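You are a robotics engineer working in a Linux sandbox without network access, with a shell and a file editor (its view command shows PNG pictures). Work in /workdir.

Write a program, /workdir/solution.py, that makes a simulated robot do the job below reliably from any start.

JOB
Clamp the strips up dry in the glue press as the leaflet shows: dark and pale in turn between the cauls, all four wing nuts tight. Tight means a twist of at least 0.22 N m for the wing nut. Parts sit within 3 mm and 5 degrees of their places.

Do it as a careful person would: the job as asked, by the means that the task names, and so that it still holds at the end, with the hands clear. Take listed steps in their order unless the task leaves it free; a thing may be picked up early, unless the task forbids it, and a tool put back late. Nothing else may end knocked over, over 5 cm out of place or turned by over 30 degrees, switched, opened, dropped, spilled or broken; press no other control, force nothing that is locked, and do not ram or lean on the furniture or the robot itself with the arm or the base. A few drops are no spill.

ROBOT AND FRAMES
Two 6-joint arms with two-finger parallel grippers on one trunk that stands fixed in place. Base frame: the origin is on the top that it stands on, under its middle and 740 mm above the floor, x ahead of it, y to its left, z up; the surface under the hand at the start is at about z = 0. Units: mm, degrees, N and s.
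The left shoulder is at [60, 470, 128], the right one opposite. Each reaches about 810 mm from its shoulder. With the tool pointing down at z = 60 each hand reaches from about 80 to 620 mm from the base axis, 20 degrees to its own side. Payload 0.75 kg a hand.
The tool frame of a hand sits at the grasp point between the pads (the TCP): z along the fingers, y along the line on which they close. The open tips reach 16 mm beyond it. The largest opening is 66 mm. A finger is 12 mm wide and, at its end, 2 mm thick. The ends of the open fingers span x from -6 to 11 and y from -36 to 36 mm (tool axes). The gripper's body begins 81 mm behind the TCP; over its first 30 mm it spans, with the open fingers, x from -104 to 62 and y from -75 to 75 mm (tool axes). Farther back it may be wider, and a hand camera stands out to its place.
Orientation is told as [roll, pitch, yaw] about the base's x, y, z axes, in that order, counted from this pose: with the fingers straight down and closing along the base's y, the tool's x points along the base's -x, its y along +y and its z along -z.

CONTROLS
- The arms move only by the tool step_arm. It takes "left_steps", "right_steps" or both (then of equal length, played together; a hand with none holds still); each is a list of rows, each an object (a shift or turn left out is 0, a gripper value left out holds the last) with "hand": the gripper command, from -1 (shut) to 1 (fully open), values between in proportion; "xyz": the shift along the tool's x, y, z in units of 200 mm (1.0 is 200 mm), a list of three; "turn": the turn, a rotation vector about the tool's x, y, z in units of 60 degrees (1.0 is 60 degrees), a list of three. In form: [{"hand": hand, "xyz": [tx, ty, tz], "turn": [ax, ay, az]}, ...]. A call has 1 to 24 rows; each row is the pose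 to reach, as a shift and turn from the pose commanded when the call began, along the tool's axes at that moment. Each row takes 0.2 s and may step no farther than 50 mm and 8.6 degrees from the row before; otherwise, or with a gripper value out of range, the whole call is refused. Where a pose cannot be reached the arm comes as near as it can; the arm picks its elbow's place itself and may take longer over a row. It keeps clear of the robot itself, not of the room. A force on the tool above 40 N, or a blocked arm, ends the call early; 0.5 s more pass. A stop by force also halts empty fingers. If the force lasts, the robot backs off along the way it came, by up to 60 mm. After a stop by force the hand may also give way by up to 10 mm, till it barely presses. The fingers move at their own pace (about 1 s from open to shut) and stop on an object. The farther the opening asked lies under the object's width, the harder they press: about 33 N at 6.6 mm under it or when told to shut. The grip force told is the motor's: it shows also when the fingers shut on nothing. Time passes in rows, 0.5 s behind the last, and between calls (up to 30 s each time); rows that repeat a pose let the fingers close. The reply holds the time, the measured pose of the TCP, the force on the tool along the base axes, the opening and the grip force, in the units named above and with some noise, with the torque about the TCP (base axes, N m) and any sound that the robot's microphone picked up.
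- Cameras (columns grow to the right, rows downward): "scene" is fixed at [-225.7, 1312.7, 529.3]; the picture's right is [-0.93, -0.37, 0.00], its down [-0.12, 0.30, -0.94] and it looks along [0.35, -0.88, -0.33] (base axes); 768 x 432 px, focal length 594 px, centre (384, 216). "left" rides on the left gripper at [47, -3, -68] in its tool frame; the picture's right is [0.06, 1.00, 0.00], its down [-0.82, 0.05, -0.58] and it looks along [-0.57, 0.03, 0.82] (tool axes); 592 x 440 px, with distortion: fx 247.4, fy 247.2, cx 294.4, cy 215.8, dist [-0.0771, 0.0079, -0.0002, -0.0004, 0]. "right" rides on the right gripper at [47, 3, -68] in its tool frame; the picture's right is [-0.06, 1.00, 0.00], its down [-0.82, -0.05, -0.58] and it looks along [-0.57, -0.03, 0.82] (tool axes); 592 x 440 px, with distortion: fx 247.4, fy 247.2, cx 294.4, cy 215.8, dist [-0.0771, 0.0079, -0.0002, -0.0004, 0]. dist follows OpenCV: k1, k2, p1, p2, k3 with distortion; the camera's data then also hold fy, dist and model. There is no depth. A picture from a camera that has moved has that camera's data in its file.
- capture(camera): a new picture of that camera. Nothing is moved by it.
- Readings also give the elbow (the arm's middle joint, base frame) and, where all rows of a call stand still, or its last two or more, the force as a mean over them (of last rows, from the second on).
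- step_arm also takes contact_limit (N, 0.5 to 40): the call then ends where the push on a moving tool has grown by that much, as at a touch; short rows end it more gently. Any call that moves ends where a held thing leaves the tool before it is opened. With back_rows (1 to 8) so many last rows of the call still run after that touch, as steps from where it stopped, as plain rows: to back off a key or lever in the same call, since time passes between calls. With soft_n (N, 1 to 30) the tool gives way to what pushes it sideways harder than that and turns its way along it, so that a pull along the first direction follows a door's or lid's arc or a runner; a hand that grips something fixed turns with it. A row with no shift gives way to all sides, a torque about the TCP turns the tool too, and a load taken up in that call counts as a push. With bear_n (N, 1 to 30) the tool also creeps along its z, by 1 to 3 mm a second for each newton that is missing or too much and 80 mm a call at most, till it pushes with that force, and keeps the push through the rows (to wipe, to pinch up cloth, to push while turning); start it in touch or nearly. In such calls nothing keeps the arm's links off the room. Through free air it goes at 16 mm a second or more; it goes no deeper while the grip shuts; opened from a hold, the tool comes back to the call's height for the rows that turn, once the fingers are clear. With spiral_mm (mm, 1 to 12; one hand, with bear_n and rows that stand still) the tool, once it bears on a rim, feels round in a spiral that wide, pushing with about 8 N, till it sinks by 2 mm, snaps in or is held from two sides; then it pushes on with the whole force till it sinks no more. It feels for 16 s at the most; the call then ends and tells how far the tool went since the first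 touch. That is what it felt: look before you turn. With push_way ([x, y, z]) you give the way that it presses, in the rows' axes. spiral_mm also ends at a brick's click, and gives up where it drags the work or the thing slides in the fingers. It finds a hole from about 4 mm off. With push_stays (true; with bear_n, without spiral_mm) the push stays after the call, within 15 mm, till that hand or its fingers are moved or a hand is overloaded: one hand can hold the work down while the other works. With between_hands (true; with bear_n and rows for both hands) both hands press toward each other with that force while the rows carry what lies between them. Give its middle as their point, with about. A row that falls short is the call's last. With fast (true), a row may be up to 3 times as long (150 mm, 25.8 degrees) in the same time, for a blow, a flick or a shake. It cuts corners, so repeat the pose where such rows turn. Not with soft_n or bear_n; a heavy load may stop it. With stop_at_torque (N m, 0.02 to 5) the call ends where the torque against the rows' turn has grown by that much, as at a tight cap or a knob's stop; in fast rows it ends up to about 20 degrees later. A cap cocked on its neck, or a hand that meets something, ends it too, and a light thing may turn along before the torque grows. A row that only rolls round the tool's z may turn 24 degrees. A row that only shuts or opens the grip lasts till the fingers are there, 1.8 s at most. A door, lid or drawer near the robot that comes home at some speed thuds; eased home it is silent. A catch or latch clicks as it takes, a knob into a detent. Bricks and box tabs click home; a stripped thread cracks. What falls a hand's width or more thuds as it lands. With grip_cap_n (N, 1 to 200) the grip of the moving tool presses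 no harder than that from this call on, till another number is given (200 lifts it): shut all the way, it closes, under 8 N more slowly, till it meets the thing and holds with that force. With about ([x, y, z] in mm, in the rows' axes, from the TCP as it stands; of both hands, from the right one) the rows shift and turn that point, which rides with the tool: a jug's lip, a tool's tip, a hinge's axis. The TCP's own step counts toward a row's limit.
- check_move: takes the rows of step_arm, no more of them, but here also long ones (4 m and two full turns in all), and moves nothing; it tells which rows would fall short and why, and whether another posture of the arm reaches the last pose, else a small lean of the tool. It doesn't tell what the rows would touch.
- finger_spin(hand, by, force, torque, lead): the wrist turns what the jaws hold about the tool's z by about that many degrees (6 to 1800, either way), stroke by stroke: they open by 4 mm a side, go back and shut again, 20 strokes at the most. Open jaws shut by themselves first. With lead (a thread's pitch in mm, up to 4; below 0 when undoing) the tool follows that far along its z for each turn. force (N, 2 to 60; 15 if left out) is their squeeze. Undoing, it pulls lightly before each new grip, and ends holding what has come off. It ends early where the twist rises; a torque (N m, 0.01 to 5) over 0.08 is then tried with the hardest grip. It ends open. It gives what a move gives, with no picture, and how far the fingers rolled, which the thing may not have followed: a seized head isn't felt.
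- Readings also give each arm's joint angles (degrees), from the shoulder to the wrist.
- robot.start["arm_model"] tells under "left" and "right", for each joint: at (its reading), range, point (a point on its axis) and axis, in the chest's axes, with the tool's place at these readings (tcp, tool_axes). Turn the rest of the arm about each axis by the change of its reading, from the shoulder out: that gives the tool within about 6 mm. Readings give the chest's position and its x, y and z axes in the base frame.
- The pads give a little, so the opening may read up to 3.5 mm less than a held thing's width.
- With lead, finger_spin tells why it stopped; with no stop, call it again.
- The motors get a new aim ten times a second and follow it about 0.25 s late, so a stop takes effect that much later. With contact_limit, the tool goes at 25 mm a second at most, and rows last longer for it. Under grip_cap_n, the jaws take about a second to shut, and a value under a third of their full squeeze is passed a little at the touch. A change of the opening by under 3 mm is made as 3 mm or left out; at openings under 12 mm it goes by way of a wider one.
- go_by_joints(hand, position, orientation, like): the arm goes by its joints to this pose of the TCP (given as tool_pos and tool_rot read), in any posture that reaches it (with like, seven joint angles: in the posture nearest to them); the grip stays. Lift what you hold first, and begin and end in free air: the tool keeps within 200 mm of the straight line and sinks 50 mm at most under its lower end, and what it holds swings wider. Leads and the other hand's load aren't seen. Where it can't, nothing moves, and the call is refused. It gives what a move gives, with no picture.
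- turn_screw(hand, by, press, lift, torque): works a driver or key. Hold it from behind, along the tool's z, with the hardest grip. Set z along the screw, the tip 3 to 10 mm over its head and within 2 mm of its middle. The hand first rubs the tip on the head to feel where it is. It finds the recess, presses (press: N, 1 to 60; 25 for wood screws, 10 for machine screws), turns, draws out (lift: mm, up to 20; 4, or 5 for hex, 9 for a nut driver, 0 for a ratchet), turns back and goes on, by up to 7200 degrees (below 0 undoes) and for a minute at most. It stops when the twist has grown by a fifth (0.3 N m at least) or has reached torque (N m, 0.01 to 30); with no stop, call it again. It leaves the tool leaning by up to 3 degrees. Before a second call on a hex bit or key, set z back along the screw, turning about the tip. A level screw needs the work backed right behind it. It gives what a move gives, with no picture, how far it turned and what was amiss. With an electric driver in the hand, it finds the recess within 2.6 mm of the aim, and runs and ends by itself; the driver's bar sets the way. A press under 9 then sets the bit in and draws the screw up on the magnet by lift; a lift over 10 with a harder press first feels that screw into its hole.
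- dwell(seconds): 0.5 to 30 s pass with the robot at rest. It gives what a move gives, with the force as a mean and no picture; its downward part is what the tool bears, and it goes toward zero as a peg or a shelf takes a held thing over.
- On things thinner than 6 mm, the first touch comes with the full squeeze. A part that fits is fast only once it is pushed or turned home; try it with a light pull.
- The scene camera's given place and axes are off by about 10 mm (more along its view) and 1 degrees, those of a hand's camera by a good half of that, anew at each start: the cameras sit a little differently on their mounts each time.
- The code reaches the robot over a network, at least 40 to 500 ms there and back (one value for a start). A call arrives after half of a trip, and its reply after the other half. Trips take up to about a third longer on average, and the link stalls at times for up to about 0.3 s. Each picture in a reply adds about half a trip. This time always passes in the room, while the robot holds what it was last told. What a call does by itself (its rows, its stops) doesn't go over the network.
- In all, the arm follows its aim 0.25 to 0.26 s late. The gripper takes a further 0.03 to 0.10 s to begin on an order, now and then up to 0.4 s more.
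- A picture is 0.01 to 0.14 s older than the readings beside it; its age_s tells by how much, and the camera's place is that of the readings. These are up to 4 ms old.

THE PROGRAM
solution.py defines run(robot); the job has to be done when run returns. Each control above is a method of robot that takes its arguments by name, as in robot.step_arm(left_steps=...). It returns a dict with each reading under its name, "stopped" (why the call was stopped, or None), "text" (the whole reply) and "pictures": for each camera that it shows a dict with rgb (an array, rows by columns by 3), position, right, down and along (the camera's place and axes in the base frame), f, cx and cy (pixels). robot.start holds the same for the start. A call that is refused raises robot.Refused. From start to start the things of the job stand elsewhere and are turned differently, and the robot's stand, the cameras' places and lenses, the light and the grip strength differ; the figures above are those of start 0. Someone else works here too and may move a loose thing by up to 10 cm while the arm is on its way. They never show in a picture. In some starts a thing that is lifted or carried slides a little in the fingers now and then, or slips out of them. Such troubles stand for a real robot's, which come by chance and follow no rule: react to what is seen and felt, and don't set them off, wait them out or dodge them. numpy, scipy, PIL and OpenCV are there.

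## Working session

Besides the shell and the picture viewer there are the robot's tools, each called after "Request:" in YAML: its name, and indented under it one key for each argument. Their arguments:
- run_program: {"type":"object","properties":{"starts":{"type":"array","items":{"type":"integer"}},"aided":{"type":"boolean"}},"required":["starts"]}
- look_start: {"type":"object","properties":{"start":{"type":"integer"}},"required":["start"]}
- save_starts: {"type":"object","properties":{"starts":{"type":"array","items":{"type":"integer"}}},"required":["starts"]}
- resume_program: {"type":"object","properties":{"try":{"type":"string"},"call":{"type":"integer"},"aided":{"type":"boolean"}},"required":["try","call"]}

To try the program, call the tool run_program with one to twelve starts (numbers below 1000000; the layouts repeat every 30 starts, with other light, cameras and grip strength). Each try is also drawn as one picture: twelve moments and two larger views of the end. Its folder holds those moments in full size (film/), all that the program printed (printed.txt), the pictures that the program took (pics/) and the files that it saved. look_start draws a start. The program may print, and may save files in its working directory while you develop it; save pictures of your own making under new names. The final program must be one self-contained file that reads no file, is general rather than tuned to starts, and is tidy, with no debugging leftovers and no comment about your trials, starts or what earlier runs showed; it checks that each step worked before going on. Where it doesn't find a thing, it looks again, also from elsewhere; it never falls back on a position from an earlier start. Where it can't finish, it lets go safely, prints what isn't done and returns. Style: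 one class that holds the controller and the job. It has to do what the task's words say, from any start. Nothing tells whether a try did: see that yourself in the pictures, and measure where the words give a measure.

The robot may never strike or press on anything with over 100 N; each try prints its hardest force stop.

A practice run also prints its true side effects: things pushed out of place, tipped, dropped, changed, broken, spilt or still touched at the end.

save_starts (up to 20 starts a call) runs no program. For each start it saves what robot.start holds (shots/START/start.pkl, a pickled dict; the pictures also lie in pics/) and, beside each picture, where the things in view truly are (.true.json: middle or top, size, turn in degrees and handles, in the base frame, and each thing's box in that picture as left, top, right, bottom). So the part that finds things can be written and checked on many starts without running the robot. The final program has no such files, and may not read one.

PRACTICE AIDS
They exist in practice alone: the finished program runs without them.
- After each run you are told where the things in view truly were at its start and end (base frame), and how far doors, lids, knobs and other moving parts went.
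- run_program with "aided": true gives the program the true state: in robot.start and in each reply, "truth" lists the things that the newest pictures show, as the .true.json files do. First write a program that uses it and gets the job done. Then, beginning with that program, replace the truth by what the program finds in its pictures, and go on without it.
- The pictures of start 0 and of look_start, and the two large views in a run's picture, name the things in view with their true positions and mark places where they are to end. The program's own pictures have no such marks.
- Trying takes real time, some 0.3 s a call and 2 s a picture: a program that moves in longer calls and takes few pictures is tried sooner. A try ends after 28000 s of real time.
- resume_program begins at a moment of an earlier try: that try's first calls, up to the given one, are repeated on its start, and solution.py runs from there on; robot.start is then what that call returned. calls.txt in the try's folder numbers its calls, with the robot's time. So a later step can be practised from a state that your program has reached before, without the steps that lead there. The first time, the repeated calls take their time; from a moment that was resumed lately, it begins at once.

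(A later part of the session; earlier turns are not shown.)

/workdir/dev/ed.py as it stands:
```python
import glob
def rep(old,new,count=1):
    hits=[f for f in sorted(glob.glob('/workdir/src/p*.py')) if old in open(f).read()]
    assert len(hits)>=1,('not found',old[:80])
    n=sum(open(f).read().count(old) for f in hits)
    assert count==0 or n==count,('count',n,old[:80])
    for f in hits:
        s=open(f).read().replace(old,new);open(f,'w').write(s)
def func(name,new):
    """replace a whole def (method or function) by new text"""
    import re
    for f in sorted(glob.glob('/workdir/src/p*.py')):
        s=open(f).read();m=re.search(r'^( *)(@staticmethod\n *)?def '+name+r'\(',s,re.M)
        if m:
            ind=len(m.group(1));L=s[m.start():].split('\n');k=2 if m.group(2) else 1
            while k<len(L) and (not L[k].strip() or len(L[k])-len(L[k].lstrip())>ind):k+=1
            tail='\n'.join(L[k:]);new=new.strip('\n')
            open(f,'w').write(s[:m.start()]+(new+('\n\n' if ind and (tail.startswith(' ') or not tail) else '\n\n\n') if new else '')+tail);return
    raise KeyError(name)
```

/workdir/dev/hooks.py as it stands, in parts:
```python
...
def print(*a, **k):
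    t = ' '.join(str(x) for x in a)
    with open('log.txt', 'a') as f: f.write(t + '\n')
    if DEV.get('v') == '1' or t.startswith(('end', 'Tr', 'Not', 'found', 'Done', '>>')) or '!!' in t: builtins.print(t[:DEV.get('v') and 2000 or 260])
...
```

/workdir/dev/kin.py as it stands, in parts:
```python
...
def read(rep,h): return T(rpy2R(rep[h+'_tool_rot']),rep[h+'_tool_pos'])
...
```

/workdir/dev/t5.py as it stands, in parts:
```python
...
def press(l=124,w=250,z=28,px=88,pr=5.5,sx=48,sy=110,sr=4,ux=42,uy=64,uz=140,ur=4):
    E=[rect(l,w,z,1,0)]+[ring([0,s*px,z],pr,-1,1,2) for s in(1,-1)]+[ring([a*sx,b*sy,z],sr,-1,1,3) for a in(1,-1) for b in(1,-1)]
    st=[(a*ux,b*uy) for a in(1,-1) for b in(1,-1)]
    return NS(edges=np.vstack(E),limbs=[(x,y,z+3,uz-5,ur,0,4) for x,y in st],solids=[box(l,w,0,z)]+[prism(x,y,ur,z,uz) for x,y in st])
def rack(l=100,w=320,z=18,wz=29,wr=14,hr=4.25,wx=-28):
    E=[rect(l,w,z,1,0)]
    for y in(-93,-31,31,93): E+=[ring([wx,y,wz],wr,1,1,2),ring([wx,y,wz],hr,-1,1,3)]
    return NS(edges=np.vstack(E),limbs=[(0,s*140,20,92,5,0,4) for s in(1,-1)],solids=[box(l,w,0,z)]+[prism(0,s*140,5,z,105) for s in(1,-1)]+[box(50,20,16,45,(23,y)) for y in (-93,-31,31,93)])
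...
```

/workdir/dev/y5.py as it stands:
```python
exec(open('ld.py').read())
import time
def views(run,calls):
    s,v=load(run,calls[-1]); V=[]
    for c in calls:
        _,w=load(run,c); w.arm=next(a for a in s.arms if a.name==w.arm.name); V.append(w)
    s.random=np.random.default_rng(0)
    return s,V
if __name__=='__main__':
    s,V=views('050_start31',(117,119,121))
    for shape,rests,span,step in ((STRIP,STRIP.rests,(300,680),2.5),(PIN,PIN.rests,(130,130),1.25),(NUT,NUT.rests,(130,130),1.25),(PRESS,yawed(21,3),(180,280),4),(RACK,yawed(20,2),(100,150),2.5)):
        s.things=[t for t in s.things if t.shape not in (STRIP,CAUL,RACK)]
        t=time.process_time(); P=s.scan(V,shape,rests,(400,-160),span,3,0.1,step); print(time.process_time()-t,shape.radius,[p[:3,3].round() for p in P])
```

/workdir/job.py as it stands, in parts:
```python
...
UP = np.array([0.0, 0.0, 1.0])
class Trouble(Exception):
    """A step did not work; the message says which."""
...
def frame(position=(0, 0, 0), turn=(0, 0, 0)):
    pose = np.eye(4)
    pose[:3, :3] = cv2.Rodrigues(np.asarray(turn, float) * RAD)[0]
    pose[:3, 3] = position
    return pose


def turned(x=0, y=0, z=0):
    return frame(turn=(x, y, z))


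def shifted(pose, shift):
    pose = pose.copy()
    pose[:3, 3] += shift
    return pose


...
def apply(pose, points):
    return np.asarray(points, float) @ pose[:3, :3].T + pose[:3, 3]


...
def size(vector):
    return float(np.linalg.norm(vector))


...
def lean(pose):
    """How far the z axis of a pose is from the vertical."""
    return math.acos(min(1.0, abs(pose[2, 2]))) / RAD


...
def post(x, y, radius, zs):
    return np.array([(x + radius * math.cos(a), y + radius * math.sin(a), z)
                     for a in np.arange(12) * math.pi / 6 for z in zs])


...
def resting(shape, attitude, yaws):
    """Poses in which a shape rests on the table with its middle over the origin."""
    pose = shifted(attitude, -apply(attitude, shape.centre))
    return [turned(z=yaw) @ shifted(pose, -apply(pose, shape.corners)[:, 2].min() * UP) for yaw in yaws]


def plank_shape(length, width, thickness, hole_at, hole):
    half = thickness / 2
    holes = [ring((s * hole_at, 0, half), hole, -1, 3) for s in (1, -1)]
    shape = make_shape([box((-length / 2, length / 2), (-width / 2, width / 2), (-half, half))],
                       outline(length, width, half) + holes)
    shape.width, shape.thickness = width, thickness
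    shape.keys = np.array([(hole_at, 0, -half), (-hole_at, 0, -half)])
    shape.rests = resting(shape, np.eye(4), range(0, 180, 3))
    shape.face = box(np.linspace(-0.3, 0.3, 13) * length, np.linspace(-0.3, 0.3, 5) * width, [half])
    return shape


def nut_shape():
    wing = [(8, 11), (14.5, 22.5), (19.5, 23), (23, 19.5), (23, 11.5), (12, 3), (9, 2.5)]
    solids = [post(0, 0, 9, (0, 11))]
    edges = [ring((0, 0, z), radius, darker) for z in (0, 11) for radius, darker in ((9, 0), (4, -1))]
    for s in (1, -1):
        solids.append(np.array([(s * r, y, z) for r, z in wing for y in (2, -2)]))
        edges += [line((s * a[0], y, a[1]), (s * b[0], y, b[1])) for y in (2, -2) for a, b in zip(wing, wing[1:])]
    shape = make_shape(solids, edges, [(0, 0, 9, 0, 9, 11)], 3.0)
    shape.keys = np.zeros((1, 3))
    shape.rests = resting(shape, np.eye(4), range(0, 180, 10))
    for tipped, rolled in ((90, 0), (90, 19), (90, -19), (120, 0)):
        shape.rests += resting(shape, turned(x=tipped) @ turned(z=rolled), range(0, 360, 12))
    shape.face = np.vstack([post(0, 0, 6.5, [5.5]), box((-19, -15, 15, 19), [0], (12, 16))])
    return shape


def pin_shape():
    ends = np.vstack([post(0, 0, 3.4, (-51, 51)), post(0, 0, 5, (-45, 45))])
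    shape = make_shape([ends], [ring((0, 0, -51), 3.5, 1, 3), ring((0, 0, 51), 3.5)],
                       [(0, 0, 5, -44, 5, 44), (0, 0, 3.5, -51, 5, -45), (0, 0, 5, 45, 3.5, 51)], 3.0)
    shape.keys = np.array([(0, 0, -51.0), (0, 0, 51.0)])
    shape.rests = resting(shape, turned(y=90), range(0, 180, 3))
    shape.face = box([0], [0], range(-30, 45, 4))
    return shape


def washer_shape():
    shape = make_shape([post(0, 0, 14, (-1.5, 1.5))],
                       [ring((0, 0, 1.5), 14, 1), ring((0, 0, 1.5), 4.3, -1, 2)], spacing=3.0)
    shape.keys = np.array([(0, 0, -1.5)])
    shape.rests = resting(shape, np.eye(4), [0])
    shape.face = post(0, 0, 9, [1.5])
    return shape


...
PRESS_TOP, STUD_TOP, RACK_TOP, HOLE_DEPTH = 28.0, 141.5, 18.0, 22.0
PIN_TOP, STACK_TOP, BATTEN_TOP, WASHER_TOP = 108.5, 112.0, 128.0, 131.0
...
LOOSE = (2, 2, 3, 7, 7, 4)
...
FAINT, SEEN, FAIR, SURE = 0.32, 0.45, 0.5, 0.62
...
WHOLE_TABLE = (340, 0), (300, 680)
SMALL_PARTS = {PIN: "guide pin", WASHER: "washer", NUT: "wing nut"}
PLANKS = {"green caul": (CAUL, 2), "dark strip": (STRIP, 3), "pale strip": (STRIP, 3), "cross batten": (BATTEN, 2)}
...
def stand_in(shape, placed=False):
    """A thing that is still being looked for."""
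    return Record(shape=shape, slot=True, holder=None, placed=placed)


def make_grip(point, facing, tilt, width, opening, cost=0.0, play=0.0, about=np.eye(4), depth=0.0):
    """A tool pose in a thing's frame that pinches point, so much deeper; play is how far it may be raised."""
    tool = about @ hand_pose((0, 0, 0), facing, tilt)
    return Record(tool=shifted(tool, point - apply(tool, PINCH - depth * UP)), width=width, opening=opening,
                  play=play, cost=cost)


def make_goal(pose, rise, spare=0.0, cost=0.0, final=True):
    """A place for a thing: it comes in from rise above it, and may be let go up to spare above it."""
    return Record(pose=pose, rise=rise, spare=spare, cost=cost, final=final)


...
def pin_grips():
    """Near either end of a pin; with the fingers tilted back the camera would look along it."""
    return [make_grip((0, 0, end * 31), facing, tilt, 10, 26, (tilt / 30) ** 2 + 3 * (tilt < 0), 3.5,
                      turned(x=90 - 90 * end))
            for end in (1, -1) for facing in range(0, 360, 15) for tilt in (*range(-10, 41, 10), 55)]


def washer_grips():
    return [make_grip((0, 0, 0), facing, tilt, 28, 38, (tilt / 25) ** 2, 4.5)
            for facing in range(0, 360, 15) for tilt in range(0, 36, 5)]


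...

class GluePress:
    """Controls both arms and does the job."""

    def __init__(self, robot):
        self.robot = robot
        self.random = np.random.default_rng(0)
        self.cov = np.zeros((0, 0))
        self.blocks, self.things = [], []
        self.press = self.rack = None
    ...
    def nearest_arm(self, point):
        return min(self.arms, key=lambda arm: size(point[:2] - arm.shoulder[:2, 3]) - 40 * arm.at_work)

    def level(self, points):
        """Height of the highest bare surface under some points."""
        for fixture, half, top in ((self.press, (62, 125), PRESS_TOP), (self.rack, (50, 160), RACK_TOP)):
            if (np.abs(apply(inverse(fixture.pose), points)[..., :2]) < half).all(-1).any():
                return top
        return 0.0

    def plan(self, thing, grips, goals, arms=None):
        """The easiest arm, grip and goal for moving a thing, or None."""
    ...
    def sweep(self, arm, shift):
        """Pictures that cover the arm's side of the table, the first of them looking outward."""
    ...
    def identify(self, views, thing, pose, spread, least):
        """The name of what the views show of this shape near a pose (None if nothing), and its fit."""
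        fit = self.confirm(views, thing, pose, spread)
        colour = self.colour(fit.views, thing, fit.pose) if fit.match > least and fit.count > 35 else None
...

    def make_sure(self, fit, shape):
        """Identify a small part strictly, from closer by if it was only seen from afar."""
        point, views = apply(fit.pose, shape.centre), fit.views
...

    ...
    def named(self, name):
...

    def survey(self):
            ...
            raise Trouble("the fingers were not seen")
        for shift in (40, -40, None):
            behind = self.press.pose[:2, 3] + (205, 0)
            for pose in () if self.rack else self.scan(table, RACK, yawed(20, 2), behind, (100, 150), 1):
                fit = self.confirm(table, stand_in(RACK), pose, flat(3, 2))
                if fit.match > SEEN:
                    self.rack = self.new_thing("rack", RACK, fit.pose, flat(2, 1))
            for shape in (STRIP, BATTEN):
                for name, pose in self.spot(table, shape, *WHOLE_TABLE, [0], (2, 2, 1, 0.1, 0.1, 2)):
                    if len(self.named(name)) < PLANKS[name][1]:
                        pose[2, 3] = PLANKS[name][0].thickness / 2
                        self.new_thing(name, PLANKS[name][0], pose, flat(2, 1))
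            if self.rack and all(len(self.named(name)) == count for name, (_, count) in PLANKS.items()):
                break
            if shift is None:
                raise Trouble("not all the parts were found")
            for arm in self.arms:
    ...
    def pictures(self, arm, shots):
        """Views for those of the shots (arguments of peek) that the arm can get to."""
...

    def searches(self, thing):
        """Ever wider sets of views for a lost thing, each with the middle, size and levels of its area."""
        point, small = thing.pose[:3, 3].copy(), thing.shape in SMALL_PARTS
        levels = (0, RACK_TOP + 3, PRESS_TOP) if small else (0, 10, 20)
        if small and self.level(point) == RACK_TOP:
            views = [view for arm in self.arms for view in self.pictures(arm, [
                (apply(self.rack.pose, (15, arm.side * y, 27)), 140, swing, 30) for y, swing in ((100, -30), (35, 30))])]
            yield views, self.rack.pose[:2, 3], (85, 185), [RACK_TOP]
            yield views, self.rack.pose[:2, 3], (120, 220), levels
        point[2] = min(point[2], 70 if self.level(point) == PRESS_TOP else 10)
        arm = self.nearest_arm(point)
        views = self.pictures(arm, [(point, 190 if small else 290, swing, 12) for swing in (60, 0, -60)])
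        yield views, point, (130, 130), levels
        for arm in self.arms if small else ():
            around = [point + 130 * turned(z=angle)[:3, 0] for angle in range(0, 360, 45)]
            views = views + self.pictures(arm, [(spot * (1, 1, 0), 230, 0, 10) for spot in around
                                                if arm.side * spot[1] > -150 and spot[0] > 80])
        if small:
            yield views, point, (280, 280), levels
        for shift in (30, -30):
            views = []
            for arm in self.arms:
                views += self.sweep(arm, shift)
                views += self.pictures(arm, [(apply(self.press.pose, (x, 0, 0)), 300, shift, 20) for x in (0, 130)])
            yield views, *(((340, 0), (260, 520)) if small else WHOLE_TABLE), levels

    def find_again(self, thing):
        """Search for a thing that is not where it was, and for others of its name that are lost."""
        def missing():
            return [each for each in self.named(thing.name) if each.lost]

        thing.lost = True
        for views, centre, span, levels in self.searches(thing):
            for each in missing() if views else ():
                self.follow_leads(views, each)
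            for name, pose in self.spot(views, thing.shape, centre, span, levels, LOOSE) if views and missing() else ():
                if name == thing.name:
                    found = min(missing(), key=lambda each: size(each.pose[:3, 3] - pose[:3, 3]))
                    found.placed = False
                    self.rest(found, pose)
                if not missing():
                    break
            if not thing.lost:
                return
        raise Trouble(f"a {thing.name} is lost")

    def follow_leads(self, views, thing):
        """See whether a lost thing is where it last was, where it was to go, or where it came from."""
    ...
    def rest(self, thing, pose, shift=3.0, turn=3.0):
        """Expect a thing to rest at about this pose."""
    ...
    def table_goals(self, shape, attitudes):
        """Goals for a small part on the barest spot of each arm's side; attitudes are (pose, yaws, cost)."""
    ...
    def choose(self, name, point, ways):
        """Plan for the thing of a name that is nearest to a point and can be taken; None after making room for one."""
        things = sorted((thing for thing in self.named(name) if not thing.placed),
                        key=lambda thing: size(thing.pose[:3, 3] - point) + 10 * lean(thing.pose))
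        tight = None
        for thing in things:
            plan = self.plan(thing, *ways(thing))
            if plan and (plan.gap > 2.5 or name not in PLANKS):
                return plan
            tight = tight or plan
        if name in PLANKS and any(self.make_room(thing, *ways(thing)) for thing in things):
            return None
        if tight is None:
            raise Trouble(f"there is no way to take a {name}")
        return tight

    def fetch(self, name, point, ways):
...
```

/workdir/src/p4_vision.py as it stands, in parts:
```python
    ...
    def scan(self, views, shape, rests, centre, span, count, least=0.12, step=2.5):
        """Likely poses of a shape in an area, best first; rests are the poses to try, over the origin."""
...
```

```bash
cd /workdir/dev; python3 - <<'EOF'
from ed import *
# shapes: odd resting poses and holds
rep('''def plank_shape(length, width''','''def propped(shape, attitudes, step):
    """Poses in which a fallen shape has its foot on the table and leans on something else."""
    return [pose for attitude in attitudes for pose in resting(shape, attitude, range(0, 360, step))]


# Besides its solids and edges, a part has keys (the points that must meet their places), rests and props
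# (its usual and its odd poses), a face (points that show its colour) and holds (point, facings, width).

def plank_shape(length, width''')
rep('''    shape.rests = resting(shape, np.eye(4), range(0, 180, 3))
''','''    shape.rests = resting(shape, np.eye(4), range(0, 180, 3))
    shape.props = propped(shape, [turned(y=pitch) for pitch in (9, 18, 28, 40)] + [turned(x=30)], 4)
    shape.holds = [((share * length, 0, 0), (0, 180), width) for share in (0, -0.2, 0.2, -0.35, 0.35)]
''')
rep('''    shape.face = np.vstack([post(0, 0, 6.5''','''    shape.props = propped(shape, [turned(x=tipped) @ turned(z=rolled) for tipped in (35, 65, 115, 155)
                                  for rolled in (0, 45, 90, 135)], 20)
    shape.holds = ([((0, 0, 15.5), (90, 270), 46), ((0, 0, 5.5), (-30, 0, 30, 150, 180, 210), 18)]
                   + [((x, 0, 15), (0, 180), 4) for x in (-17, 17)])
    shape.face = np.vstack([post(0, 0, 6.5''')
rep('''    shape.rests = resting(shape, turned(y=90), range(0, 180, 3))
''','''    shape.rests = resting(shape, turned(y=90), range(0, 180, 3)) + resting(shape, np.eye(4), [0])
    shape.props = propped(shape, [turned(y=tipped) for tipped in (81, 71, 60, 48, 35, 20)], 5)
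    shape.holds = [((0, 0, z), range(0, 360, 20), 10) for z in (0, -31, 31)]
''')
rep('''    shape.rests = resting(shape, np.eye(4), [0])
    shape.face''','''    shape.rests = resting(shape, np.eye(4), [0])
    shape.props = propped(shape, [turned(y=tipped) for tipped in (20, 40, 60)], 30)
    shape.holds = [((0, 0, 0), range(0, 360, 15), 28)]
    shape.face''')
rep("(tilt / 25) ** 2, 4.5)\n","(tilt / 25) ** 2, 6.5)\n")
rep('''class GluePress:''','''def spare_grips(shape):
    """Every way of taking a part at all, for one that lies awkwardly."""
    return [make_grip(point, facing, tilt, width, width + spare, (11 - spare) / 4 + size(point - shape.centre) / 20, 7)
            for point, facings, width in shape.holds for facing in facings for tilt in range(-180, 180, 12)
            for spare in (11, 6)]


class GluePress:''')
func('spot','''
    def spot(self, views, shape, centre, span, groups, spread):
        """Names and poses of the unknown things of a shape in an area, the surest first; groups hold poses to try."""
        def is_new(pose):
            return all(size(apply(pose, shape.centre) - point) > 20 for point in taken)

        taken = [apply(thing.pose, thing.shape.centre) for thing in self.things if not (thing.holder or thing.lost)]
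        small = shape in SMALL_PARTS
        found = [self.identify(views, stand_in(shape), pose, spread, SEEN if small else SURE) for rests in groups
                 for pose in self.scan(views, shape, rests, centre, span, 14, 0.1, 1.25 if small else 2.5)
                 if is_new(pose)]
        for name, fit in sorted(found, key=lambda each: -each[1].match):
            if name and is_new(fit.pose):
                name, fit = self.make_sure(fit, shape) if small else (name, fit)
                taken.append(apply(fit.pose, shape.centre))
                if name:
                    yield name, fit.pose
''')
rep("*WHOLE_TABLE, [0], (2, 2, 1, 0.1, 0.1, 2))","*WHOLE_TABLE, [shape.rests], (2, 2, 1, 0.1, 0.1, 2))")
func('searches','''
    def searches(self, thing):
        """Ever wider sets of views for a lost thing, each with the middle and size of its area and poses to try."""
        point, shape, small = thing.pose[:3, 3].copy(), thing.shape, thing.shape in SMALL_PARTS
        tops = sorted({round(apply(each.pose, each.shape.corners)[:, 2].max()) for each in self.things
                       if each.placed and each.name in PLANKS})
        levels = [0, 11, RACK_TOP, PRESS_TOP] + tops[-3:] + [PIN_TOP, STUD_TOP] * (not small)
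        groups = [[shifted(pose, level * UP) for level in levels for pose in poses]
                  for poses in (shape.rests, shape.props)]
        if small and self.level(point) == RACK_TOP:
            views = [view for arm in self.arms for view in self.pictures(arm, [
                (apply(self.rack.pose, (15, arm.side * y, 27)), 140, swing, 30)
                for y, swing in ((100, -30), (35, 30))])]
            yield views, self.rack.pose[:2, 3], (85, 185), [[shifted(pose, RACK_TOP * UP) for pose in shape.rests]]
            yield views, self.rack.pose[:2, 3], (120, 220), groups
        point[2] = min(point[2], 70 if self.level(point) == PRESS_TOP else 10)
        arm = self.nearest_arm(point)
        views = self.pictures(arm, [(point, 190 if small else 290, swing, 12) for swing in (60, 0, -60)])
        yield views, point, (130, 130), groups
        for arm in self.arms if small else ():
            around = [point + 130 * turned(z=angle)[:3, 0] for angle in range(0, 360, 45)]
            views = views + self.pictures(arm, [(spot * (1, 1, 0), 230, 0, 10) for spot in around
                                                if arm.side * spot[1] > -150 and spot[0] > 80])
        if small:
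            yield views, point, (240, 240), groups
        for shift in (30, -30):
            views = []
            for arm in self.arms:
                views += self.sweep(arm, shift)
                views += self.pictures(arm, [(apply(self.press.pose, (x, 0, 0)), 300, shift, 20) for x in (0, 130)])
            yield views, *WHOLE_TABLE, groups[:1 if small else 2]
''')
rep('''        for views, centre, span, levels in self.searches(thing):
            for each in missing() if views else ():
                self.follow_leads(views, each)
            for name, pose in self.spot(views, thing.shape, centre, span, levels, LOOSE) if views and missing() else ():
''','''        for views, *area in self.searches(thing):
            for each in missing() if views else ():
                self.follow_leads(views, each)
            for name, pose in self.spot(views, thing.shape, *area, LOOSE) if views and missing() else ():
''')
rep('''        if tight is None:
            raise Trouble(f"there is no way to take a {name}")
        return tight
''','''        for thing in things:
            tight = tight or self.plan(thing, spare_grips(thing.shape),
                                       self.table_goals(thing.shape, [(thing.pose, range(0, 360, 30), 0)]))
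        if tight is None:
            raise Trouble(f"there is no way to take a {name}")
        return tight
''')
EOF
cat > y6.py <<'EOF'
exec(open('y5.py').read().split("if __name__")[0])
def test(run,calls,name):
    s,V=views(run,calls); thing=next(t for t in s.named(name) if t.lost)
    s.pictures=lambda arm,shots: V if len(shots)==3 else []
    s.make_sure=lambda fit,shape: s.identify(fit.views,stand_in(shape),fit.pose,LOOSE,FAIR)
    old=s.identify
    def idf(*a):
        n,f=old(*a)
        if f.match>.42: print('   ',n,'%.2f n%d'%(f.match,f.count),f.pose[:3,3],'lean %.0f'%lean(f.pose))
        return n,f
    s.identify=idf; t=time.process_time()
    for v,*area in s.searches(thing):
        if v:
            for n,p in s.spot(v,thing.shape,*area,LOOSE): print('FOUND',n,p[:3,3],lean(p)); s.rest(thing,p); break
            break
    print('cpu',time.process_time()-t); return s,thing
if __name__=='__main__':
  for a in (('050_start31',(117,119,121),'guide pin'),('050_start34',(145,147,149),'guide pin')):
    s,t=test(*a)
    for arm in s.arms: arm.tried=[]
    seat=frame((0,-88,PIN_TOP-51)); spins=[turned(x=end)@turned(z=spin) for end in (0,180) for spin in range(0,360,15)]
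    t0=time.process_time()
    try:
        p=s.choose('guide pin',np.zeros(3),lambda pin:(pin_grips(),[make_goal(s.press.pose@seat@sp,44) for sp in spins])); print('plan',p.cost,p.gap,p.goal.final,lean(t.pose@p.grip),time.process_time()-t0)
    except Trouble as e: print(e)
EOF
ls ../runs/050_start34/views | awk '$0>"0140" && $0<"0155"' | tr '\n' ' '; python3 y6.py
```

```text
0145.pkl 0147.pkl 0149.pkl 0151.pkl 0154.pkl     None 0.44 n151 [ 232.53 -111.09   27.22] lean 87
    None 0.61 n110 [347.4  -58.06  26.61] lean 87
    None 0.57 n108 [347.51 -74.48  26.02] lean 88
    None 0.44 n217 [ 304.5  -172.23   29.75] lean 88
    None 0.53 n126 [347.65 -46.69  26.46] lean 88
    None 0.45 n148 [233.05 -92.91  38.97] lean 65
    None 0.45 n130 [ 378.6  -295.31   15.75] lean 87
    guide pin 0.48 n182 [ 400.97 -128.59   16.78] lean 89
cpu 27.670449556
plan 0.10226921589619313 30.0 True 0.2917735998281033 0.7561370840000023
    guide pin 0.48 n180 [372.39  87.8   20.4 ] lean 86
    None 0.68 n100 [529.44  83.01  10.39] lean 86
    None 0.61 n87 [527.46  46.12  13.59] lean 87
    None 0.65 n103 [528.52  61.9   11.9 ] lean 86
    guide pin 0.49 n164 [354.9   86.97  18.83] lean 89
    None 0.64 n135 [526.94 116.92  14.18] lean 86
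    None 0.51 n166 [409.88  48.9   25.92] lean 86
    None 0.63 n117 [527.21  96.02  13.89] lean 86
    None 0.56 n147 [374.22 171.33  10.95] lean 90
    None 0.45 n88 [300.28  71.69  31.66] lean 86
    None 0.52 n179 [409.74  97.97  21.99] lean 87
    None 0.57 n108 [524.37  81.72  18.22] lean 85
    None 0.62 n119 [527.59  97.48  13.37] lean 83
    guide pin 0.47 n179 [372.3   87.98  21.53] lean 85
    None 0.63 n134 [524.53 126.41  17.83] lean 86
    None 0.57 n100 [524.97  45.71  17.55] lean 85
    None 0.61 n111 [526.82  66.65  14.8 ] lean 85
    guide pin 0.46 n79 [300.81  82.19  36.97] lean 82
    None 0.44 n130 [508.47 115.22  23.13] lean 81
    None 0.55 n138 [524.11 136.3   18.87] lean 79
    guide pin 0.50 n185 [409.42  96.66  24.07] lean 82
    None 0.44 n164 [354.83  89.38  20.18] lean 89
    None 0.51 n167 [409.67  96.35  22.65] lean 86
    None 0.47 n79 [300.71  80.78  35.76] lean 84
cpu 27.961004582
plan 8.784812446592461 30.0 True 45.407465228436095 0.46868537299999957
```

```bash
cd /workdir; ls; wc -l src/*; cat dev/y6.py
```

```text
dev
job.py
pics
runs
shots
solution.py
src
src_028
src_038
src_046
start0
v
   192 src/p1_geometry.py
   246 src/p2_shapes.py
   241 src/p3_state.py
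   189 src/p4_vision.py
   133 src/p5_motion.py
   144 src/p6_plan.py
   238 src/p7_find.py
   238 src/p8_handle.py
   299 src/p9_job.py
  1920 total
exec(open('y5.py').read().split("if __name__")[0])
def test(run,calls,name):
    s,V=views(run,calls); thing=next(t for t in s.named(name) if t.lost)
    s.pictures=lambda arm,shots: V if len(shots)==3 else []
    s.make_sure=lambda fit,shape: s.identify(fit.views,stand_in(shape),fit.pose,LOOSE,FAIR)
    old=s.identify
    def idf(*a):
        n,f=old(*a)
        if f.match>.42: print('   ',n,'%.2f n%d'%(f.match,f.count),f.pose[:3,3],'lean %.0f'%lean(f.pose))
        return n,f
    s.identify=idf; t=time.process_time()
    for v,*area in s.searches(thing):
        if v:
            for n,p in s.spot(v,thing.shape,*area,LOOSE): print('FOUND',n,p[:3,3],lean(p)); s.rest(thing,p); break
            break
    print('cpu',time.process_time()-t); return s,thing
if __name__=='__main__':
  for a in (('050_start31',(117,119,121),'guide pin'),('050_start34',(145,147,149),'guide pin')):
    s,t=test(*a)
    for arm in s.arms: arm.tried=[]
    seat=frame((0,-88,PIN_TOP-51)); spins=[turned(x=end)@turned(z=spin) for end in (0,180) for spin in range(0,360,15)]
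    t0=time.process_time()
    try:
        p=s.choose('guide pin',np.zeros(3),lambda pin:(pin_grips(),[make_goal(s.press.pose@seat@sp,44) for sp in spins])); print('plan',p.cost,p.gap,p.goal.final,lean(t.pose@p.grip),time.process_time()-t0)
    except Trouble as e: print(e)
```

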